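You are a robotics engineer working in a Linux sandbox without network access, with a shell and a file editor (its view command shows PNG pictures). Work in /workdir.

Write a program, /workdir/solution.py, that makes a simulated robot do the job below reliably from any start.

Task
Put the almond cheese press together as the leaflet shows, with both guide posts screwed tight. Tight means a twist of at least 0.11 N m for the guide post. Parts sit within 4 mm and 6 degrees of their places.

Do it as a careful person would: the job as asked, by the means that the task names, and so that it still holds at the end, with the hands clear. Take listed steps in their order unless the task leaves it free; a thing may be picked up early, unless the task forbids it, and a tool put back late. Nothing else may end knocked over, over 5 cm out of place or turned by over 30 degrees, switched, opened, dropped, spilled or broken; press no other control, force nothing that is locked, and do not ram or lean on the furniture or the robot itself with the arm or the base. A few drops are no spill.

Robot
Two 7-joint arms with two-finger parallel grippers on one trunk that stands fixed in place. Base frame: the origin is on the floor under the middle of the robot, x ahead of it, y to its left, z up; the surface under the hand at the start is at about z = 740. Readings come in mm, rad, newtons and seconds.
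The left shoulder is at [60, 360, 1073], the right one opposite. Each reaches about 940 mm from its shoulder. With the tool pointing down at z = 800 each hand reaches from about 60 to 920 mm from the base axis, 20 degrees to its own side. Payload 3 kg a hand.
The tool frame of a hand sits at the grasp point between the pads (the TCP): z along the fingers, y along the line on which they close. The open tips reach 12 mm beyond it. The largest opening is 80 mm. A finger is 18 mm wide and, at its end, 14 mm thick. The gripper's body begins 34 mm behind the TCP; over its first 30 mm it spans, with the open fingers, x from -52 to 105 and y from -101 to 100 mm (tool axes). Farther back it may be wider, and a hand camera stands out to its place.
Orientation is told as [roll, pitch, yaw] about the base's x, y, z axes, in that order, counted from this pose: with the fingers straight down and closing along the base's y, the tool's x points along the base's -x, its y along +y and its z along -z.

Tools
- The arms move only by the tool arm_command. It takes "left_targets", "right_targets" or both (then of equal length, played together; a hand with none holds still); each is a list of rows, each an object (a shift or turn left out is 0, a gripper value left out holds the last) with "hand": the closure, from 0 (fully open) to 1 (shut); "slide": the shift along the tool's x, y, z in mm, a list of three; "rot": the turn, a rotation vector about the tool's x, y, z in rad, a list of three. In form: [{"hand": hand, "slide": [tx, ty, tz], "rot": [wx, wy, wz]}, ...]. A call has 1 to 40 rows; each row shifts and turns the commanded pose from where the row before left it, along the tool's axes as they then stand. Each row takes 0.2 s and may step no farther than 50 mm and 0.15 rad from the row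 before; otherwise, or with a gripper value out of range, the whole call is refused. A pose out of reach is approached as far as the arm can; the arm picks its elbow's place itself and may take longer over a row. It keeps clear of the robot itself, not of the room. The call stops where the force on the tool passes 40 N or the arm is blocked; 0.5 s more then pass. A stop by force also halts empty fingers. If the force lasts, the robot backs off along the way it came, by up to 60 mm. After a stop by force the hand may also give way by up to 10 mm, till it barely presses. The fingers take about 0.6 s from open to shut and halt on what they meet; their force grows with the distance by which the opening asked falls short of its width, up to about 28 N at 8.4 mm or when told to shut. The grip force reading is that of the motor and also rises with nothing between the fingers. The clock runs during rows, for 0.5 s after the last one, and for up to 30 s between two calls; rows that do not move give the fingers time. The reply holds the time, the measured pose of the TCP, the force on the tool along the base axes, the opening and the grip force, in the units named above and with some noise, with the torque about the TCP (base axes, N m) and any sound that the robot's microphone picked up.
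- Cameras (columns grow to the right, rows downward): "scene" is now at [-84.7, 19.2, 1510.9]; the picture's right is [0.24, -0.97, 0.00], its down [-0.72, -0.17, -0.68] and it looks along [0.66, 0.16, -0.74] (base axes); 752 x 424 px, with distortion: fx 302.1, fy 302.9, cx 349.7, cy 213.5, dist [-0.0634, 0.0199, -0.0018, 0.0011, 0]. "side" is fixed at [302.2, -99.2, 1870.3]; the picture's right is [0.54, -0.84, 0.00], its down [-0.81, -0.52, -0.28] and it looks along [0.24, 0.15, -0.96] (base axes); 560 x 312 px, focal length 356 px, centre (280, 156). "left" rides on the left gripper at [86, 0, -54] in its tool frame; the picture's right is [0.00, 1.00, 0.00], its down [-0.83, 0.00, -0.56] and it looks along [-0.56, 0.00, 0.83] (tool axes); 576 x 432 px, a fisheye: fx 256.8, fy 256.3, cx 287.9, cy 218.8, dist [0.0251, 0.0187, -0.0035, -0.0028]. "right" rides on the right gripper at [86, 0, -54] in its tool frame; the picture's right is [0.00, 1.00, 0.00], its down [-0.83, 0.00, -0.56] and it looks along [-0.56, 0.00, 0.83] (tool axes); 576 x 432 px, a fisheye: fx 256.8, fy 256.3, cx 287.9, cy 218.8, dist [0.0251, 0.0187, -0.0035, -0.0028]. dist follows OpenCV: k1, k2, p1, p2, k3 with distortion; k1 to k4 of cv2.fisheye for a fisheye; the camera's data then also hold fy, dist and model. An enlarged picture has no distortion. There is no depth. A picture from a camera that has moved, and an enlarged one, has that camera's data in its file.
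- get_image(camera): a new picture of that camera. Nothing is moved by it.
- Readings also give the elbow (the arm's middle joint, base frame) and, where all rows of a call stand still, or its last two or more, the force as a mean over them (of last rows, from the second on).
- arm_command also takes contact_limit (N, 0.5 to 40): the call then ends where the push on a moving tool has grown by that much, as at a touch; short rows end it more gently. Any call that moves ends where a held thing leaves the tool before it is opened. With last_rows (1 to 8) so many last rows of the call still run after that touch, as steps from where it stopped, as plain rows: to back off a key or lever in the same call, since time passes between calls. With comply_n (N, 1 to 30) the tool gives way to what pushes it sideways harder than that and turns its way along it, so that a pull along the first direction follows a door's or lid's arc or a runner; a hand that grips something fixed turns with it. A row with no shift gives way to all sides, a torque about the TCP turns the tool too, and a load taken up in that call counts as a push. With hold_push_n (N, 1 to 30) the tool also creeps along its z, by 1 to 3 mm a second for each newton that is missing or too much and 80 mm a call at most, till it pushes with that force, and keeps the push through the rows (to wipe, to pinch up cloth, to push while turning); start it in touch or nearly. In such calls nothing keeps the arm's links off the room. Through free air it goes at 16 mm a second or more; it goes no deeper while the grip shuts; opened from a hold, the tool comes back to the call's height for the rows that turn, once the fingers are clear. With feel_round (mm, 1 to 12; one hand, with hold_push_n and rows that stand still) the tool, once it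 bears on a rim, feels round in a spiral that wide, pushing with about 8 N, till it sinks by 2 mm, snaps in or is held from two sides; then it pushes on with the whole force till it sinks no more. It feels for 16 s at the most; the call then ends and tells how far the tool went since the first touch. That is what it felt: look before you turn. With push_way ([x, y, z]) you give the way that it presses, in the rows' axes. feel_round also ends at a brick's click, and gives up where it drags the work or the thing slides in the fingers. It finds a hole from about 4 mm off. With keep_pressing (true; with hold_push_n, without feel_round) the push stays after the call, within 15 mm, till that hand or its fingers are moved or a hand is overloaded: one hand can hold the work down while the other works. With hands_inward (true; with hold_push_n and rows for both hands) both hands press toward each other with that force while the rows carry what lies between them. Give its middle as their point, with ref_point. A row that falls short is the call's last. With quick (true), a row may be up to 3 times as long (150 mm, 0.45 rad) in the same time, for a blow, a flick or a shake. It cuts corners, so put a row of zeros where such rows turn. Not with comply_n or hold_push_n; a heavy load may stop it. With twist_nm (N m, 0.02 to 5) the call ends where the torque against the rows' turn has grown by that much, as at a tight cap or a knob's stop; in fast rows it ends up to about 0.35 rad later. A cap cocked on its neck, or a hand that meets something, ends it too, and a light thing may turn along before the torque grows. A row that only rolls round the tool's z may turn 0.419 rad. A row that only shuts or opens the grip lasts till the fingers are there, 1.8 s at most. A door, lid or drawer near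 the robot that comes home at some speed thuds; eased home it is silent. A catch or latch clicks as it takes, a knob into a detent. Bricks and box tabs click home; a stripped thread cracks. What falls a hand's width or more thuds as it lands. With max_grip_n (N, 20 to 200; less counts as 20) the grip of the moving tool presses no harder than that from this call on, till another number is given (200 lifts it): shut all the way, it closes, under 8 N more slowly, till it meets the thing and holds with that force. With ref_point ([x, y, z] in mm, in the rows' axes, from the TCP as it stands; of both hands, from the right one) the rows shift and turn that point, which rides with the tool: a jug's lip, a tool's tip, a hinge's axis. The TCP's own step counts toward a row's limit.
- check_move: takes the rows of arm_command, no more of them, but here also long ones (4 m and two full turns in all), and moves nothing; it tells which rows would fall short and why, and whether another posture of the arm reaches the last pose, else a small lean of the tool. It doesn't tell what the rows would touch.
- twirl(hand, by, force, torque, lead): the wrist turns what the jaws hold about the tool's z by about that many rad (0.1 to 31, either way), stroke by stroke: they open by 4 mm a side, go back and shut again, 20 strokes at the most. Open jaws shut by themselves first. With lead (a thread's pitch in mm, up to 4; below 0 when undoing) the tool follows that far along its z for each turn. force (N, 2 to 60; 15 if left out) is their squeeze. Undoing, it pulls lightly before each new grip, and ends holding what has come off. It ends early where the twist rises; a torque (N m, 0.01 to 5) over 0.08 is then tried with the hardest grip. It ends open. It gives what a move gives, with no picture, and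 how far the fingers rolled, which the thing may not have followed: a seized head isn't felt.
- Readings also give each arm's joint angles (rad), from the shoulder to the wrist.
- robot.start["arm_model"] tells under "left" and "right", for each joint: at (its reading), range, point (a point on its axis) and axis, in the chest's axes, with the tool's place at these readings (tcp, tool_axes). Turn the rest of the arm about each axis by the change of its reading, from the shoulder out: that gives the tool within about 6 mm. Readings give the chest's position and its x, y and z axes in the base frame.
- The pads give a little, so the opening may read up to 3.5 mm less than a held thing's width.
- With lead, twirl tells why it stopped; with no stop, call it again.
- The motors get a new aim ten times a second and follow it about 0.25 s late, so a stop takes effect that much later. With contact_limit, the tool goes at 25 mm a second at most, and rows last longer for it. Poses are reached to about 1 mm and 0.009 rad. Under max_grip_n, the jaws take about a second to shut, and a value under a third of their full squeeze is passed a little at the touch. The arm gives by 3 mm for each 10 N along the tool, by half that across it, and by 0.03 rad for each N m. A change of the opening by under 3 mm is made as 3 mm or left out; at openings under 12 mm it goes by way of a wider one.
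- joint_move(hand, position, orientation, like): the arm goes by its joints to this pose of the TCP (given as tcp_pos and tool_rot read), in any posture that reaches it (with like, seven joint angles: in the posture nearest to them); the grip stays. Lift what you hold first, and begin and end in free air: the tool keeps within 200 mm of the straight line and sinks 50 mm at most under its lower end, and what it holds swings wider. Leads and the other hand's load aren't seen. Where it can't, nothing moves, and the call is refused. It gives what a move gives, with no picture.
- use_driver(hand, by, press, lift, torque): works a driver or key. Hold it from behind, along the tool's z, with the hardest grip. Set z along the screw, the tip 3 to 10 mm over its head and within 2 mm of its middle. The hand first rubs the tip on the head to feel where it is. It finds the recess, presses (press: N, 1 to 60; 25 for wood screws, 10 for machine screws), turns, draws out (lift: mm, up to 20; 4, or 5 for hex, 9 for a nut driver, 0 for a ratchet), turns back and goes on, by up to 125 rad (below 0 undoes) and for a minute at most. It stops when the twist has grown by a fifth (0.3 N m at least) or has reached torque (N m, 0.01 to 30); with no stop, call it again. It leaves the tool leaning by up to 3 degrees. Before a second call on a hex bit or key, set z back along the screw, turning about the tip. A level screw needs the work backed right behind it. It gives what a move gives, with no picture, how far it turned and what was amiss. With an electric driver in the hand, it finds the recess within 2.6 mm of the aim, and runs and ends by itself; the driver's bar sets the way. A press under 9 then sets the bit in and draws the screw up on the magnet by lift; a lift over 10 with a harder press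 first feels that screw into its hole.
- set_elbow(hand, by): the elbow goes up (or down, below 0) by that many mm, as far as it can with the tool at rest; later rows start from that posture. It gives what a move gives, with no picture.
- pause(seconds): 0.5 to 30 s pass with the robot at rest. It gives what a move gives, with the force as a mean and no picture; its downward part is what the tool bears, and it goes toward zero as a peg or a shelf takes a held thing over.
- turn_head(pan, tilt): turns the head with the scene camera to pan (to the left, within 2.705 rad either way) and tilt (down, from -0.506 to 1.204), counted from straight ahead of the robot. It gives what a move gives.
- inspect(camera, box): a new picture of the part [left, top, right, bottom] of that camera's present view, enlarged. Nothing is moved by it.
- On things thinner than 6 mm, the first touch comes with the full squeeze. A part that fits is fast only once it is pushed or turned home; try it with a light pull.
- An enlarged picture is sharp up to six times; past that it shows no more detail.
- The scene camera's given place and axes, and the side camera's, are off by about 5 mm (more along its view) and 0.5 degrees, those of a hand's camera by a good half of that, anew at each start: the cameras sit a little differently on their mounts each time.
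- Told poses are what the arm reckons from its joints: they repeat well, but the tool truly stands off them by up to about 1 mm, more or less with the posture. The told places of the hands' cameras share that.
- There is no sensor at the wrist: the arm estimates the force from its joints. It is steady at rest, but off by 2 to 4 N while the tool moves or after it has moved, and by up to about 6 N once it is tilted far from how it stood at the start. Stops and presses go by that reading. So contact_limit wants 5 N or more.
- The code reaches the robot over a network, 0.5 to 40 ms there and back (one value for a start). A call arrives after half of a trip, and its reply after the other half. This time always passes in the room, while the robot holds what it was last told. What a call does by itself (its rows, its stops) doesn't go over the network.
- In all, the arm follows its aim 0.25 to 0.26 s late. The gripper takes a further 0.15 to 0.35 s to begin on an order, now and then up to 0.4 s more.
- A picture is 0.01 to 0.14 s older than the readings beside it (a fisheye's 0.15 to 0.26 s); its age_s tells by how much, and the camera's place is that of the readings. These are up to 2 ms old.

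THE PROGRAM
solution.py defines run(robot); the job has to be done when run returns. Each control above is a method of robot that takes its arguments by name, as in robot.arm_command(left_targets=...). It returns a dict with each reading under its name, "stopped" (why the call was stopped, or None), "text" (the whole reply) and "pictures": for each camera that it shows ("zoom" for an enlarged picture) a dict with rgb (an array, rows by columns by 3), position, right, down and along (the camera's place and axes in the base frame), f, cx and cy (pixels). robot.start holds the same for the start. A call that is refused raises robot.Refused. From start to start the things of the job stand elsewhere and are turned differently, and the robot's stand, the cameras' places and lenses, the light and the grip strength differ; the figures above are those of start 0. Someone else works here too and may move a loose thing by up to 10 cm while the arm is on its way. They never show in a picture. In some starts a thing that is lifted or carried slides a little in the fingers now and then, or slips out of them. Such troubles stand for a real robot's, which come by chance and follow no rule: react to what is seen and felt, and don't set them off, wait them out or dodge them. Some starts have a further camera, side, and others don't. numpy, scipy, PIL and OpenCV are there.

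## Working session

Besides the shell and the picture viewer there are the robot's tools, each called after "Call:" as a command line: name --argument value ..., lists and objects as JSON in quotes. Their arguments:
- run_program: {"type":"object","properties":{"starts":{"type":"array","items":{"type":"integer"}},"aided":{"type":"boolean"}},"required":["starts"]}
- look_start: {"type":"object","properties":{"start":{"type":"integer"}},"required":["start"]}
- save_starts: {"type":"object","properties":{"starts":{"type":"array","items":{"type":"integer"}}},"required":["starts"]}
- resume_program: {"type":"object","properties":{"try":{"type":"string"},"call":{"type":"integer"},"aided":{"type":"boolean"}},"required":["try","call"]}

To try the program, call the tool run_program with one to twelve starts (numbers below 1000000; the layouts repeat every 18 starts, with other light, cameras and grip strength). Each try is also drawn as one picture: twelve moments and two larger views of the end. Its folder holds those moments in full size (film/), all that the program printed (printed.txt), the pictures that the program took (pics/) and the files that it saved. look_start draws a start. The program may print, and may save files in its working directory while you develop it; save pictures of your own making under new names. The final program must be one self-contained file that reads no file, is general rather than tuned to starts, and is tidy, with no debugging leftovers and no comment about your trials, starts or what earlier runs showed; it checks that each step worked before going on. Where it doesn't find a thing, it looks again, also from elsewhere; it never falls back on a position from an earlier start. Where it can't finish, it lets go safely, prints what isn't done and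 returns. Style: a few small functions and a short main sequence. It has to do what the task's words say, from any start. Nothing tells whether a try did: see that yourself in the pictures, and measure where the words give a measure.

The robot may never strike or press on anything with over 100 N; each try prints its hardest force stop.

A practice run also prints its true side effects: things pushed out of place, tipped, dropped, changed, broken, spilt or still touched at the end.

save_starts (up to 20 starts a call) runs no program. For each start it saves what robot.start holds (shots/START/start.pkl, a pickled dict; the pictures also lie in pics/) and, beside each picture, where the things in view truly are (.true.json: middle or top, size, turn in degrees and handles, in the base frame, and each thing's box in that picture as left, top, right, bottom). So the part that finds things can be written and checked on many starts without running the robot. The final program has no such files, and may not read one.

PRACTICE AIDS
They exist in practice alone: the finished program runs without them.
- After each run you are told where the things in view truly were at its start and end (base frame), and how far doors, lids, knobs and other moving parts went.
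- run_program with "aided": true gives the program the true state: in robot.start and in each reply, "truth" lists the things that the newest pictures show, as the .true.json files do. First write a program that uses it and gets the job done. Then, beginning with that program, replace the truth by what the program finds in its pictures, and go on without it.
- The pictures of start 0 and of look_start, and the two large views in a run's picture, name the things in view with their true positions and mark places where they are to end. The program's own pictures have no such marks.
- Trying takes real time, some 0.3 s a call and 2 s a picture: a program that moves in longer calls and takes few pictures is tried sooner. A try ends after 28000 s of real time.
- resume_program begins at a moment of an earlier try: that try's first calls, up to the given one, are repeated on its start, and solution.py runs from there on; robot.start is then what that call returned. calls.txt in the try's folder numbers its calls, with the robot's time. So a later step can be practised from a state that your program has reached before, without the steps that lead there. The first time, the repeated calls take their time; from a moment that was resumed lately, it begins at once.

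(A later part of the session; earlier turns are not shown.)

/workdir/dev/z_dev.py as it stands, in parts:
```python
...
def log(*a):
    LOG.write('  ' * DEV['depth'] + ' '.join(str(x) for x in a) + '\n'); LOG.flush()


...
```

Call:
run_program --starts '[100,101,102,103,104,105,106,107,108,109,110,111]' --aided true

```text
start 100: the program ran to its end; ended at 964 s after 553 calls; force stops 0; side effects: none; picture: runs/014_start100/film.png
truly, at the start (base frame, mm): press base middle [656.0, 162.0, 759.0], turned -90.0 degrees; drip tray middle [557.0, 451.0, 752.0], turned -177.0 degrees; cheese mould middle [409.0, -59.0, 767.0], turned 179.0 degrees; follower middle [846.0, -136.0, 777.0], turned -13.0 degrees; iron weight middle [724.0, -95.0, 755.0], turned 127.0 degrees; cheese mould middle [560.0, -187.0, 767.0], turned 142.0 degrees; follower middle [699.0, -216.0, 777.0], turned -155.0 degrees; iron weight middle [633.0, -71.0, 755.0], turned 176.0 degrees; pressing board middle [763.0, 190.0, 761.0], turned 88.0 degrees; tie bar middle [421.0, 209.0, 748.0], turned 103.0 degrees; guide post middle [747.0, 443.0, 838.0], turned -95.0 degrees; guide post middle [741.0, 380.0, 838.0], turned -95.0 degrees; peg block middle [744.0, 411.0, 754.0], turned -95.0 degrees; cheese press leaflet middle [924.0, 137.0, 873.0], turned -92.0 degrees; carrying knob middle [633.0, 580.0, 792.0], turned -90.0 degrees
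truly, at the end (base frame, mm): press base middle [655.0, 159.0, 759.0], turned -92.0 degrees; drip tray middle [656.0, 159.0, 778.0], turned 89.0 degrees; cheese mould middle [654.0, 122.0, 797.0], turned -137.0 degrees; follower middle [657.0, 197.0, 811.0], turned 1.0 degrees; iron weight middle [656.0, 209.0, 880.0], turned -129.0 degrees; cheese mould middle [656.0, 198.0, 797.0], turned 171.0 degrees; follower middle [655.0, 123.0, 811.0], turned -156.0 degrees; iron weight middle [654.0, 113.0, 880.0], turned -126.0 degrees; pressing board middle [655.0, 161.0, 870.0], turned 89.0 degrees; tie bar middle [655.0, 159.0, 924.0], turned 88.0 degrees; guide post middle [652.0, 60.0, 851.0], turned -136.0 degrees; guide post middle [658.0, 259.0, 851.0], turned -91.0 degrees; teal stick lid middle [551.0, 680.0, 804.0], turned 0.0 degrees; yellow stick lid middle [593.0, 680.0, 804.0], turned 0.0 degrees; pink stick lid middle [636.0, 680.0, 804.0], turned 0.0 degrees; carrying knob middle [633.0, 580.0, 792.0], turned -90.0 degrees
Setback: the board is not where it was.
Setback: the right hand fell short.
The press is together.
real 1669 s cpu 113 s

start 101: the program ran to its end; ended at 1010 s after 620 calls; force stops 0; side effects: none; picture: runs/014_start101/film.png
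truly, at the start (base frame, mm): press base middle [709.0, 90.0, 759.0], turned -87.0 degrees; drip tray middle [541.0, 311.0, 752.0], turned 148.0 degrees; cheese mould middle [750.0, -302.0, 767.0], turned -87.0 degrees; follower middle [582.0, -131.0, 777.0], turned -86.0 degrees; iron weight middle [769.0, -105.0, 755.0], turned -85.0 degrees; cheese mould middle [546.0, -302.0, 767.0], turned -6.0 degrees; follower middle [459.0, 84.0, 777.0], turned -147.0 degrees; iron weight middle [832.0, -193.0, 755.0], turned -160.0 degrees; pressing board middle [832.0, 101.0, 761.0], turned -96.0 degrees; tie bar middle [588.0, 78.0, 748.0], turned -91.0 degrees; guide post middle [784.0, 356.0, 838.0], turned -61.0 degrees; guide post middle [815.0, 300.0, 838.0], turned -61.0 degrees; carrying knob middle [683.0, 530.0, 792.0], turned -90.0 degrees; peg block middle [799.0, 328.0, 754.0], turned -61.0 degrees
truly, at the end (base frame, mm): press base middle [708.0, 93.0, 759.0], turned -86.0 degrees; drip tray middle [708.0, 94.0, 778.0], turned 94.0 degrees; cheese mould middle [711.0, 57.0, 797.0], turned 7.0 degrees; follower middle [710.0, 56.0, 811.0], turned -97.0 degrees; iron weight middle [711.0, 45.0, 880.0], turned -67.0 degrees; cheese mould middle [705.0, 132.0, 797.0], turned 77.0 degrees; follower middle [706.0, 132.0, 811.0], turned -127.0 degrees; iron weight middle [706.0, 142.0, 880.0], turned -155.0 degrees; pressing board middle [708.0, 93.0, 870.0], turned -87.0 degrees; tie bar middle [708.0, 93.0, 924.0], turned -86.0 degrees; guide post middle [714.0, -7.0, 851.0], turned -85.0 degrees; guide post middle [701.0, 192.0, 851.0], turned -67.0 degrees; teal stick lid middle [600.0, 630.0, 804.0], turned 0.0 degrees; yellow stick lid middle [643.0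, 630.0, 804.0], turned 0.0 degrees
Setback: the mould is not seen in its place.
The press is together.
real 1715 s cpu 110 s

start 102: the program ran to its end; ended at 2329 s after 1281 calls; force stops 0; side effects: none; picture: runs/014_start102/film.png
truly, at the start (base frame, mm): press base middle [704.0, 109.0, 759.0], turned -88.0 degrees; drip tray middle [537.0, 383.0, 752.0], turned 65.0 degrees; cheese mould middle [598.0, -141.0, 767.0], turned -140.0 degrees; follower middle [515.0, 92.0, 777.0], turned -87.0 degrees; iron weight middle [729.0, -213.0, 755.0], turned -79.0 degrees; cheese mould middle [525.0, -284.0, 767.0], turned -32.0 degrees; follower middle [756.0, -120.0, 777.0], turned 141.0 degrees; iron weight middle [810.0, -320.0, 755.0], turned 124.0 degrees; pressing board middle [819.0, 117.0, 761.0], turned -91.0 degrees; tie bar middle [607.0, 50.0, 748.0], turned -90.0 degrees; guide post middle [754.0, 353.0, 838.0], turned -83.0 degrees; guide post middle [761.0, 289.0, 838.0], turned -83.0 degrees; peg block middle [758.0, 321.0, 754.0], turned -83.0 degrees; carrying knob middle [683.0, 530.0, 792.0], turned -90.0 degrees
truly, at the end (base frame, mm): press base middle [703.0, 108.0, 759.0], turned -89.0 degrees; drip tray middle [703.0, 107.0, 778.0], turned 91.0 degrees; cheese mould middle [702.0, 69.0, 797.0], turned -94.0 degrees; follower middle [702.0, 144.0, 811.0], turned -70.0 degrees; iron weight middle [729.0, -213.0, 755.0], turned -79.0 degrees; cheese mould middle [702.0, 144.0, 797.0], turned 75.0 degrees; follower middle [702.0, 69.0, 811.0], turned 141.0 degrees; iron weight middle [810.0, -320.0, 755.0], turned 124.0 degrees; pressing board middle [466.0, 14.0, 761.0], turned -91.0 degrees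; tie bar middle [425.0, 252.0, 748.0], turned -30.0 degrees; guide post middle [704.0, 8.0, 851.0], turned -104.0 degrees; guide post middle [702.0, 208.0, 851.0], turned -83.0 degrees; teal stick lid middle [600.0, 630.0, 804.0], turned 0.0 degrees; yellow stick lid middle [643.0, 630.0, 804.0], turned 0.0 degrees
Setback: the board is not where it was.
Setback: no hand can fit the board.
Setback: no hand can fit the board.
Setback: no hand can fit the board.
Setback: no hand can fit the board.
Setback: no hand can fit the board.
Setback: no hand can fit the board.
Setback: no hand can fit the board.
Stopped: the setbacks did not end. Not done: board, weight, weight, bar.
real 3861 s cpu 516 s

start 103: the program ran to its end; ended at 489 s after 202 calls; force stops 0; side effects: press tray is still touched; picture: runs/014_start103/film.png
truly, at the start (base frame, mm): press base middle [703.0, 150.0, 759.0], turned -90.0 degrees; drip tray middle [539.0, 352.0, 752.0], turned -167.0 degrees; cheese mould middle [564.0, -194.0, 767.0], turned 85.0 degrees; follower middle [781.0, -119.0, 777.0], turned 52.0 degrees; iron weight middle [684.0, -229.0, 755.0], turned 139.0 degrees; cheese mould middle [665.0, -63.0, 767.0], turned -129.0 degrees; follower middle [524.0, 12.0, 777.0], turned -120.0 degrees; iron weight middle [898.0, -173.0, 755.0], turned 117.0 degrees; pressing board middle [812.0, 122.0, 761.0], turned -85.0 degrees; tie bar middle [495.0, 169.0, 748.0], turned -52.0 degrees; guide post middle [803.0, 385.0, 838.0], turned -94.0 degrees; guide post middle [799.0, 321.0, 838.0], turned -94.0 degrees; carrying knob middle [683.0, 580.0, 792.0], turned -90.0 degrees; teal stick lid middle [601.0, 680.0, 804.0], turned 0.0 degrees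; yellow stick lid middle [643.0, 680.0, 804.0], turned 0.0 degrees; peg block middle [801.0, 353.0, 754.0], turned -94.0 degrees
truly, at the end (base frame, mm): press base middle [702.0, 150.0, 759.0], turned -90.0 degrees; drip tray middle [700.0, 151.0, 808.0], turned 90.0 degrees; cheese mould middle [564.0, -194.0, 767.0], turned 85.0 degrees; follower middle [781.0, -119.0, 777.0], turned 52.0 degrees; iron weight middle [684.0, -229.0, 755.0], turned 139.0 degrees; cheese mould middle [665.0, -63.0, 767.0], turned -129.0 degrees; follower middle [524.0, 12.0, 777.0], turned -120.0 degrees; iron weight middle [898.0, -173.0, 755.0], turned 117.0 degrees; pressing board middle [351.0, 50.0, 761.0], turned -90.0 degrees; tie bar middle [495.0, 169.0, 748.0], turned -52.0 degrees; guide post middle [702.0, 50.0, 851.0], turned -117.0 degrees; guide post middle [702.0, 250.0, 851.0], turned -89.0 degrees; peg block middle [801.0, 353.0, 754.0], turned -94.0 degrees; cheese press leaflet middle [978.0, 199.0, 873.0], turned -89.0 degrees; carrying knob middle [683.0, 580.0, 792.0], turned -90.0 degrees
(t), 'd', tv(inv(things[0].T) @ t.T), 'q %.2f like %.2f' % (q, likeness(v, shifted(things, move), others)), vs_truth(t))
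                                                                                                 ~~~~~~~~^^^^^^^^^^^^^^^^^^^^^^^^^^^^^^^^^^
  File "solution.py", line 460, in likeness
    share = in_sight(view, things, others)
  File "solution.py", line 454, in in_sight
    return len(view.edges(things, others, 0.01)[0]) / len(edges(things, view.eye)[0])
           ~~~~~~~~~~~~~~~~~~~~~~~~~~~~~~~~~~~~~~~~~^~~~~~~~~~~~~~~~~~~~~~~~~~~~~~~~~
ZeroDivisionError: division by zero

real 888 s cpu 53 s

start 104: the program ran to its end; ended at 1253 s after 638 calls; force stops 0; side effects: none; picture: runs/014_start104/film.png
truly, at the start (base frame, mm): press base middle [703.0, 168.0, 759.0], turned -91.0 degrees; drip tray middle [570.0, 399.0, 752.0], turned 101.0 degrees; cheese mould middle [532.0, 11.0, 767.0], turned -30.0 degrees; follower middle [432.0, -2.0, 777.0], turned 106.0 degrees; iron weight middle [785.0, -162.0, 755.0], turned 98.0 degrees; cheese mould middle [662.0, -95.0, 767.0], turned -62.0 degrees; follower middle [600.0, -237.0, 777.0], turned 14.0 degrees; iron weight middle [911.0, -208.0, 755.0], turned -125.0 degrees; pressing board middle [826.0, 91.0, 761.0], turned -95.0 degrees; tie bar middle [499.0, 201.0, 748.0], turned -31.0 degrees; guide post middle [798.0, 442.0, 838.0], turned -65.0 degrees; guide post middle [826.0, 384.0, 838.0], turned -65.0 degrees; peg block middle [812.0, 413.0, 754.0], turned -65.0 degrees; carrying knob middle [683.0, 580.0, 792.0], turned -90.0 degrees
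truly, at the end (base frame, mm): press base middle [700.0, 167.0, 759.0], turned -93.0 degrees; drip tray middle [700.0, 167.0, 778.0], turned 87.0 degrees; cheese mould middle [698.0, 129.0, 797.0], turned -34.0 degrees; follower middle [702.0, 204.0, 811.0], turned 132.0 degrees; iron weight middle [785.0, -162.0, 755.0], turned 98.0 degrees; cheese mould middle [702.0, 205.0, 797.0], turned -51.0 degrees; follower middle [591.0, 53.0, 759.0], turned -41.0 degrees; iron weight middle [911.0, -208.0, 755.0], turned -125.0 degrees; pressing board middle [451.0, -201.0, 761.0], turned -120.0 degrees; tie bar middle [499.0, 201.0, 748.0], turned -31.0 degrees; guide post middle [696.0, 67.0, 851.0], turned -108.0 degrees; guide post middle [705.0, 267.0, 851.0], turned -77.0 degrees; teal stick lid middle [600.0, 680.0, 804.0], turned 0.0 degrees; yellow stick lid middle [643.0, 680.0, 804.0], turned 0.0 degrees
Setback: the board is not where it was.
Setback: no hand can get at the board.
Setback: the left hand was stopped: stopped in row 9 (left hand): the held thing left the tool; the commanded pose is now the measured one.
Setback: the fingers did not close on the follower.
Setback: the fingers did not close on the follower.
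Setback: the fingers did not close on the follower.
Setback: the fingers did not close on the follower.
Setback: the fingers did not close on the follower.
Setback: the fingers did not close on the follower.
Setback: the fingers did not close on the follower.
Stopped: the setbacks did not end. Not done: follower, board, weight, weight, bar.
real 2076 s cpu 304 s

start 105: the program ran to its end; ended at 1332 s after 868 calls; force stops 0; side effects: none; picture: runs/014_start105/film.png
truly, at the start (base frame, mm): press base middle [699.0, 162.0, 759.0], turned -94.0 degrees; drip tray middle [562.0, 421.0, 752.0], turned 38.0 degrees; cheese mould middle [708.0, -77.0, 767.0], turned -151.0 degrees; follower middle [546.0, -117.0, 777.0], turned 74.0 degrees; iron weight middle [824.0, -214.0, 755.0], turned 42.0 degrees; cheese mould middle [579.0, -13.0, 767.0], turned -9.0 degrees; follower middle [650.0, -258.0, 777.0], turned -67.0 degrees; iron weight middle [816.0, -77.0, 755.0], turned -43.0 degrees; pressing board middle [810.0, 119.0, 761.0], turned -91.0 degrees; tie bar middle [487.0, 153.0, 748.0], turned -107.0 degrees; guide post middle [783.0, 421.0, 838.0], turned -97.0 degrees; guide post middle [776.0, 358.0, 838.0], turned -97.0 degrees; peg block middle [779.0, 389.0, 754.0], turned -97.0 degrees; carrying knob middle [683.0, 580.0, 792.0], turned -90.0 degrees
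truly, at the end (base frame, mm): press base middle [698.0, 162.0, 759.0], turned -93.0 degrees; drip tray middle [697.0, 161.0, 778.0], turned -93.0 degrees; cheese mould middle [697.0, 199.0, 797.0], turned -71.0 degrees; follower middle [543.0, -116.0, 777.0], turned 75.0 degrees; iron weight middle [824.0, -214.0, 755.0], turned 42.0 degrees; cheese mould middle [694.0, 122.0, 797.0], turned 27.0 degrees; follower middle [650.0, -258.0, 777.0], turned -67.0 degrees; iron weight middle [816.0, -77.0, 755.0], turned -43.0 degrees; pressing board middle [351.0, -99.0, 761.0], turned -89.0 degrees; tie bar middle [487.0, 153.0, 748.0], turned -108.0 degrees; guide post middle [693.0, 62.0, 851.0], turned -138.0 degrees; guide post middle [702.0, 262.0, 851.0], turned -77.0 degrees; teal stick lid middle [600.0, 680.0, 804.0], turned 0.0 degrees; yellow stick lid middle [643.0, 680.0, 804.0], turned 0.0 degrees
Setback: the mould is not seen in its place.
Setback: the mould is not seen in its place.
Setback: the left hand was stopped: stopped in row 10 (left hand): the held thing left the tool; the commanded pose is now the measured one.
Setback: the follower does not go home.
Setback: the follower does not go home.
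Setback: the follower does not go home.
Setback: the left hand fell short.
Setback: the left hand fell short.
Setback: the left hand fell short.
Setback: the left hand fell short.
Setback: the left hand fell short.
Stopped: the setbacks did not end. Not done: follower, follower, board, weight, weight, bar.
real 2243 s cpu 191 s

start 106: the program ran to its end; ended at 1294 s after 784 calls; force stops 0; side effects: none; picture: runs/014_start106/film.png
truly, at the start (base frame, mm): press base middle [658.0, 206.0, 759.0], turned -94.0 degrees; drip tray middle [408.0, 390.0, 752.0], turned -98.0 degrees; cheese mould middle [645.0, 11.0, 767.0], turned -53.0 degrees; follower middle [394.0, 76.0, 777.0], turned 148.0 degrees; iron weight middle [582.0, -226.0, 755.0], turned -26.0 degrees; cheese mould middle [869.0, -181.0, 767.0], turned 90.0 degrees; follower middle [827.0, -55.0, 777.0], turned 171.0 degrees; iron weight middle [694.0, -86.0, 755.0], turned -60.0 degrees; pressing board middle [789.0, 224.0, 761.0], turned -91.0 degrees; tie bar middle [421.0, 182.0, 748.0], turned 8.0 degrees; guide post middle [667.0, 500.0, 838.0], turned -115.0 degrees; guide post middle [640.0, 443.0, 838.0], turned -115.0 degrees; peg block middle [654.0, 472.0, 754.0], turned -115.0 degrees; carrying knob middle [633.0, 630.0, 792.0], turned -90.0 degrees; cheese press leaflet middle [931.0, 228.0, 873.0], turned -90.0 degrees; yellow stick lid middle [593.0, 730.0, 804.0], turned 0.0 degrees
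truly, at the end (base frame, mm): press base middle [650.0, 216.0, 759.0], turned -111.0 degrees; drip tray middle [650.0, 216.0, 778.0], turned -110.0 degrees; cheese mould middle [636.0, 181.0, 797.0], turned 74.0 degrees; follower middle [663.0, 252.0, 811.0], turned 157.0 degrees; iron weight middle [668.0, 261.0, 880.0], turned 103.0 degrees; cheese mould middle [663.0, 252.0, 797.0], turned 160.0 degrees; follower middle [636.0, 182.0, 811.0], turned 116.0 degrees; iron weight middle [634.0, 171.0, 880.0], turned -66.0 degrees; pressing board middle [651.0, 216.0, 870.0], turned -111.0 degrees; tie bar middle [650.0, 216.0, 924.0], turned -111.0 degrees; guide post middle [614.0, 122.0, 851.0], turned -155.0 degrees; guide post middle [686.0, 309.0, 851.0], turned -96.0 degrees; teal stick lid middle [551.0, 730.0, 804.0], turned 0.0 degrees; yellow stick lid middle [593.0, 730.0, 804.0], turned 0.0 degrees; pink stick lid middle [636.0, 730.0, 804.0], turned 0.0 degrees; carrying knob middle [633.0, 630.0, 792.0], turned -90.0 degrees
Setback: the post is not tight.
Setback: the follower is not where it was.
Setback: the bar does not go home.
Setback: the bar does not go home.
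The press is together.
real 2260 s cpu 150 s

start 107: the program ran to its end; ended at 1185 s after 745 calls; force stops 1, the hardest at 40 N; side effects: none; picture: runs/014_start107/film.png
truly, at the start (base frame, mm): press base middle [658.0, 163.0, 759.0], turned -92.0 degrees; drip tray middle [459.0, 384.0, 752.0], turned -122.0 degrees; cheese mould middle [702.0, -114.0, 767.0], turned -178.0 degrees; follower middle [665.0, -31.0, 777.0], turned 145.0 degrees; iron weight middle [640.0, -219.0, 755.0], turned 101.0 degrees; cheese mould middle [510.0, -27.0, 767.0], turned -25.0 degrees; follower middle [524.0, -154.0, 777.0], turned 4.0 degrees; iron weight middle [821.0, -127.0, 755.0], turned -38.0 degrees; pressing board middle [773.0, 150.0, 761.0], turned -90.0 degrees; tie bar middle [422.0, 161.0, 748.0], turned 31.0 degrees; guide post middle [638.0, 457.0, 838.0], turned -82.0 degrees; guide post middle [648.0, 393.0, 838.0], turned -82.0 degrees; peg block middle [643.0, 425.0, 754.0], turned -82.0 degrees; carrying knob middle [633.0, 580.0, 792.0], turned -90.0 degrees; cheese press leaflet middle [923.0, 182.0, 873.0], turned -87.0 degrees; yellow stick lid middle [593.0, 680.0, 804.0], turned 0.0 degrees
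truly, at the end (base frame, mm): press base middle [657.0, 163.0, 759.0], turned -93.0 degrees; drip tray middle [657.0, 163.0, 778.0], turned -92.0 degrees; cheese mould middle [658.0, 201.0, 797.0], turned -106.0 degrees; follower middle [659.0, 202.0, 811.0], turned 141.0 degrees; iron weight middle [640.0, -219.0, 755.0], turned 101.0 degrees; cheese mould middle [656.0, 125.0, 797.0], turned 28.0 degrees; follower middle [656.0, 125.0, 811.0], turned 47.0 degrees; iron weight middle [821.0, -127.0, 755.0], turned -38.0 degrees; pressing board middle [389.0, -99.0, 761.0], turned -87.0 degrees; tie bar middle [422.0, 161.0, 748.0], turned 31.0 degrees; guide post middle [652.0, 63.0, 851.0], turned -122.0 degrees; guide post middle [661.0, 263.0, 851.0], turned -77.0 degrees; teal stick lid middle [551.0, 680.0, 804.0], turned 0.0 degrees; yellow stick lid middle [593.0, 680.0, 804.0], turned 0.0 degrees; pink stick lid middle [636.0, 680.0, 804.0], turned 0.0 degrees; carrying knob middle [633.0, 580.0, 792.0], turned -90.0 degrees
Setback: the mould is not seen in its place.
Setback: the board does not go home.
Setback: the board does not go home.
Setback: the board does not go home.
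Setback: the left hand fell short.
Setback: the left hand fell short.
Setback: the left hand fell short.
Setback: the left hand fell short.
Setback: the left hand fell short.
Stopped: the setbacks did not end. Not done: board, weight, weight, bar.
real 2149 s cpu 135 s

start 108: the program ran to its end; ended at 873 s after 508 calls; force stops 0; side effects: none; picture: runs/014_start108/film.png
truly, at the start (base frame, mm): press base middle [638.0, 63.0, 759.0], turned -77.0 degrees; drip tray middle [464.0, 455.0, 752.0], turned -114.0 degrees; cheese mould middle [604.0, -254.0, 767.0], turned -11.0 degrees; follower middle [527.0, -139.0, 777.0], turned 106.0 degrees; iron weight middle [752.0, -122.0, 755.0], turned -111.0 degrees; cheese mould middle [738.0, -231.0, 767.0], turned 41.0 degrees; follower middle [457.0, -13.0, 777.0], turned -167.0 degrees; iron weight middle [863.0, -240.0, 755.0], turned 145.0 degrees; pressing board middle [771.0, 67.0, 761.0], turned -88.0 degrees; tie bar middle [454.0, 147.0, 748.0], turned -109.0 degrees; guide post middle [626.0, 397.0, 838.0], turned -89.0 degrees; guide post middle [626.0, 333.0, 838.0], turned -89.0 degrees; peg block middle [626.0, 365.0, 754.0], turned -89.0 degrees; carrying knob middle [633.0, 530.0, 792.0], turned -90.0 degrees
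truly, at the end (base frame, mm): press base middle [637.0, 62.0, 759.0], turned -79.0 degrees; drip tray middle [638.0, 61.0, 778.0], turned -79.0 degrees; cheese mould middle [631.0, 99.0, 797.0], turned -14.0 degrees; follower middle [647.0, 25.0, 811.0], turned 103.0 degrees; iron weight middle [647.0, 16.0, 880.0], turned -99.0 degrees; cheese mould middle [646.0, 25.0, 797.0], turned 37.0 degrees; follower middle [630.0, 99.0, 811.0], turned -126.0 degrees; iron weight middle [629.0, 110.0, 880.0], turned -170.0 degrees; pressing board middle [638.0, 63.0, 870.0], turned -79.0 degrees; tie bar middle [637.0, 61.0, 924.0], turned -78.0 degrees; guide post middle [657.0, -36.0, 851.0], turned -123.0 degrees; guide post middle [617.0, 160.0, 851.0], turned -93.0 degrees; teal stick lid middle [550.0, 630.0, 804.0], turned 0.0 degrees; yellow stick lid middle [593.0, 630.0, 804.0], turned 0.0 degrees; pink stick lid middle [636.0, 630.0, 804.0], turned 0.0 degrees
The press is together.
real 1589 s cpu 92 s

start 109: the program did not end by itself; ended at 163 s after 112 calls; force stops 0; side effects: none; picture: runs/014_start109/film.png
truly, at the start (base frame, mm): press base middle [654.0, 126.0, 759.0], turned -85.0 degrees; drip tray middle [449.0, 379.0, 752.0], turned 0.0 degrees; cheese mould middle [438.0, -95.0, 767.0], turned 32.0 degrees; follower middle [926.0, -193.0, 777.0], turned -93.0 degrees; iron weight middle [490.0, 7.0, 755.0], turned 155.0 degrees; cheese mould middle [606.0, -78.0, 767.0], turned -162.0 degrees; follower middle [701.0, -225.0, 777.0], turned 148.0 degrees; iron weight middle [719.0, -67.0, 755.0], turned 102.0 degrees; pressing board middle [774.0, 147.0, 761.0], turned -90.0 degrees; tie bar middle [479.0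, 175.0, 748.0], turned -59.0 degrees; guide post middle [685.0, 429.0, 838.0], turned -80.0 degrees; guide post middle [696.0, 366.0, 838.0], turned -80.0 degrees; peg block middle [690.0, 397.0, 754.0], turned -80.0 degrees; cheese press leaflet middle [920.0, 140.0, 873.0], turned -89.0 degrees; carrying knob middle [633.0, 580.0, 792.0], turned -90.0 degrees
truly, at the end (base frame, mm): press base middle [654.0, 125.0, 759.0], turned -85.0 degrees; drip tray middle [449.0, 379.0, 752.0], turned 0.0 degrees; cheese mould middle [438.0, -95.0, 767.0], turned 32.0 degrees; follower middle [926.0, -193.0, 777.0], turned -93.0 degrees; iron weight middle [490.0, 7.0, 755.0], turned 155.0 degrees; cheese mould middle [606.0, -78.0, 767.0], turned -162.0 degrees; follower middle [701.0, -225.0, 777.0], turned 148.0 degrees; iron weight middle [719.0, -67.0, 755.0], turned 102.0 degrees; pressing board middle [349.0, 75.0, 761.0], turned -91.0 degrees; tie bar middle [479.0, 175.0, 748.0], turned -59.0 degrees; guide post middle [685.0, 429.0, 838.0], turned -80.0 degrees; guide post middle [646.0, 225.0, 856.0], turned -86.0 degrees; peg block middle [690.0, 397.0, 754.0], turned -80.0 degrees; cheese press leaflet middle [920.0, 140.0, 873.0], turned -89.0 degrees; carrying knob middle [633.0, 580.0, 792.0], turned -90.0 degrees

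start 110: the program ran to its end; ended at 843 s after 433 calls; force stops 0; side effects: none; picture: runs/014_start110/film.png
truly, at the start (base frame, mm): press base middle [696.0, 92.0, 759.0], turned -87.0 degrees; drip tray middle [613.0, 336.0, 752.0], turned 91.0 degrees; cheese mould middle [545.0, 104.0, 767.0], turned -144.0 degrees; follower middle [552.0, -264.0, 777.0], turned 117.0 degrees; iron weight middle [830.0, -104.0, 755.0], turned -99.0 degrees; cheese mould middle [722.0, -126.0, 767.0], turned -141.0 degrees; follower middle [606.0, -141.0, 777.0], turned -95.0 degrees; iron weight middle [763.0, -220.0, 755.0], turned -128.0 degrees; pressing board middle [831.0, 122.0, 761.0], turned -92.0 degrees; tie bar middle [475.0, -74.0, 748.0], turned 112.0 degrees; guide post middle [755.0, 355.0, 838.0], turned -58.0 degrees; guide post middle [789.0, 301.0, 838.0], turned -58.0 degrees; peg block middle [772.0, 328.0, 754.0], turned -58.0 degrees; cheese press leaflet middle [977.0, 109.0, 873.0], turned -89.0 degrees; carrying knob middle [683.0, 530.0, 792.0], turned -90.0 degrees
truly, at the end (base frame, mm): press base middle [692.0, 91.0, 759.0], turned -89.0 degrees; drip tray middle [642.0, 406.0, 752.0], turned 90.0 degrees; cheese mould middle [545.0, 104.0, 767.0], turned -144.0 degrees; follower middle [552.0, -264.0, 777.0], turned 117.0 degrees; iron weight middle [830.0, -104.0, 755.0], turned -99.0 degrees; cheese mould middle [722.0, -126.0, 767.0], turned -141.0 degrees; follower middle [606.0, -141.0, 777.0], turned -95.0 degrees; iron weight middle [763.0, -220.0, 755.0], turned -128.0 degrees; pressing board middle [348.0, -175.0, 761.0], turned 89.0 degrees; tie bar middle [475.0, -74.0, 748.0], turned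 112.0 degrees; guide post middle [694.0, -9.0, 851.0], turned -88.0 degrees; guide post middle [690.0, 191.0, 851.0], turned -73.0 degrees; teal stick lid middle [600.0, 630.0, 804.0], turned 0.0 degrees; yellow stick lid middle [643.0, 630.0, 804.0], turned 0.0 degrees
Setback: the fingers did not close on the tray.
Setback: no hand can fit the tray.
Setback: no hand can get at the tray.
Setback: no hand can get at the tray.
Setback: no hand can get at the tray.
Setback: no hand can get at the tray.
Setback: no hand can get at the tray.
Setback: no hand can get at the tray.
Stopped: the setbacks did not end. Not done: tray, mould, mould, follower, follower, board, weight, weight, bar.
real 1430 s cpu 154 s

start 111: the program ran to its end; ended at 873 s after 501 calls; force stops 0; side effects: none; picture: runs/014_start111/film.png
truly, at the start (base frame, mm): press base middle [663.0, 56.0, 759.0], turned -87.0 degrees; drip tray middle [569.0, 300.0, 752.0], turned -10.0 degrees; cheese mould middle [437.0, -119.0, 767.0], turned -42.0 degrees; follower middle [460.0, 73.0, 777.0], turned -166.0 degrees; iron weight middle [554.0, -298.0, 755.0], turned -86.0 degrees; cheese mould middle [592.0, -163.0, 767.0], turned 83.0 degrees; follower middle [885.0, -249.0, 777.0], turned 155.0 degrees; iron weight middle [738.0, -182.0, 755.0], turned -160.0 degrees; pressing board middle [774.0, 55.0, 761.0], turned -87.0 degrees; tie bar middle [544.0, 18.0, 748.0], turned 90.0 degrees; guide post middle [750.0, 328.0, 838.0], turned -81.0 degrees; guide post middle [761.0, 265.0, 838.0], turned -81.0 degrees; peg block middle [755.0, 297.0, 754.0], turned -81.0 degrees; carrying knob middle [633.0, 480.0, 792.0], turned -90.0 degrees; cheese press leaflet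 middle [929.0, 71.0, 873.0], turned -89.0 degrees; pink stick lid middle [636.0, 580.0, 804.0], turned 0.0 degrees
truly, at the end (base frame, mm): press base middle [663.0, 56.0, 759.0], turned -87.0 degrees; drip tray middle [662.0, 55.0, 778.0], turned -87.0 degrees; cheese mould middle [659.0, 93.0, 797.0], turned -10.0 degrees; follower middle [659.0, 93.0, 811.0], turned -147.0 degrees; iron weight middle [554.0, -298.0, 755.0], turned -86.0 degrees; cheese mould middle [664.0, 18.0, 797.0], turned 57.0 degrees; follower middle [664.0, 18.0, 811.0], turned 99.0 degrees; iron weight middle [738.0, -182.0, 755.0], turned -160.0 degrees; pressing board middle [763.0, -5.0, 761.0], turned -89.0 degrees; tie bar middle [351.0, 151.0, 748.0], turned 90.0 degrees; guide post middle [668.0, -44.0, 851.0], turned -102.0 degrees; guide post middle [657.0, 155.0, 851.0], turned -86.0 degrees; teal stick lid middle [551.0, 580.0, 804.0], turned 0.0 degrees; yellow stick lid middle [593.0, 580.0, 804.0], turned 0.0 degrees; pink stick lid middle [636.0, 580.0, 804.0], turned 0.0 degrees; yellow lolly mould middle [563.0, 930.0, 782.0], turned -96.0 degrees
Setback: the board is not where it was.
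Setback: no hand can get at the board.
Setback: no hand can get at the board.
Setback: no hand can get at the board.
Setback: no hand can get at the board.
Setback: no hand can get at the board.
Setback: no hand can get at the board.
Setback: no hand can get at the board.
Setback: the mould is not seen in its place.
Setback: no hand can get at the board.
Setback: no hand can get at the board.
Setback: no hand can get at the board.
Setback: no hand can get at the board.
Setback: no hand can get at the board.
Setback: no hand can get at the board.
Setback: no hand can get at the board.
Setback: no hand can get at the board.
Stopped: the setbacks did not end. Not done: board, weight, weight, bar.
real 1489 s cpu 127 s
```

```bash
cd /workdir/runs; cat > ../dev/lg.sh <<'EOF'
#!/bin/bash
# usage: lg.sh folder  -> compact log
grep -v "get_image\|inspect\|TEXT stops so far" $1/log.txt | sed 's/^ *//; s/arm_c //; s/{.contact_limit.: 7}/CL/; s/stopped in row/stop/; s/TRUE //; s/ 0.000 0.000)/)/g; s/ -0.000 0.000)/)/g; s/{.hand.*lead.: 1.25}//; s/<<run_path>.View object at 0x[0-9a-f]*>//g' | cut -c1-${2:-200}
EOF
chmod +x ../dev/lg.sh; ls 014_start109; tail -3 014_start109/calls.txt; cat 014_start109/printed.txt; ../dev/lg.sh 014_start109 | tail -8; echo; ../dev/lg.sh 014_start103 | tail -32 | head -14
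```

```text
calls.txt
film
film.png
fit001.jpg
fit002.jpg
fit003.jpg
fit004.jpg
fit005.jpg
fit006.jpg
fit007.jpg
fit008.jpg
fit009.jpg
fit010.jpg
fit011.jpg
fit012.jpg
fit013.jpg
fit014.jpg
fit015.jpg
fit016.jpg
fit017.jpg
fit018.jpg
fit019.jpg
fit020.jpg
fit021.jpg
fit022.jpg
fit023.jpg
fit024.jpg
fit025.jpg
fit026.jpg
fit027.jpg
fit028.jpg
fit029.jpg
fit030.jpg
fit031.jpg
fit032.jpg
fit033.jpg
fit034.jpg
fit035.jpg
fit036.jpg
fit037.jpg
fit038.jpg
fit039.jpg
fit040.jpg
fit041.jpg
log.txt
pics
printed.txt
solution.py
110 162.1 s arm_command
111 162.8 s arm_command
112 162.8 s get_image
> release left
#106 t160 l 1  [646.1, 225.3, 914.7] [-0.002, -0.002, -0.969] F [-1.1, 1.1, 0.0] w 34.4 0.0 
#107 t160 l 2  [646.3, 224.8, 974.5] [-0.002, -0.002, -0.967] F [0.1, 1.3, -2.2] w 34.4 0.0 
> check_seat  left post(646.1 225.4 771.8 | -0.969 -0.003 -0.002) (646.2 225.0 771.0 | -0.967)
fit41 post(646.2 224.8 771.9 | -0.967 -0.005 -0.001) d [0.14 -0.14 0.91 | -0.0013 -0.0048 0.0000] q 0.81 like 0.54 [646.0, 225.0] z[771.0, 940.0] yaw -86.0 tilt 0 err [ 0.21 -0.19]
> screw  post(646.2 225.0 771.0 | -0.967) 100
> sight  Plan(0.00 left g(0.0 0.0 143.0 | 0.000) w20 from (646.2 225.0 771.0 | -0.967) to (646.2 225.0 771.0 | -0.967)) post(646.2 225.0 771.0 | -0.967) 60.0
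#110 t162 l 1  [646.3, 224.9, 974.5] [-0.002, -0.002, -0.969] F [0.0, 1.2, -1.6] w 34.4 0.0 

persist(cell, fit, *steps[0])
~~~~~~~^^^^^^^^^^^^^^^^^^^^^^
File "solution.py", line 1169, in persist
return action(cell, *arguments)
File "solution.py", line 1431, in g
r = f(*a, **k)
File "solution.py", line 1305, in fit
insert(cell, way.arm, end)
~~~~~~^^^^^^^^^^^^^^^^^^^^
File "solution.py", line 1431, in g
r = f(*a, **k)
File "solution.py", line 1250, in insert
if bring_down(arm, end, seat.depth) > 3:
~~~~~~~~~~^^^^^^^^^^^^^^^^^^^^^^
```

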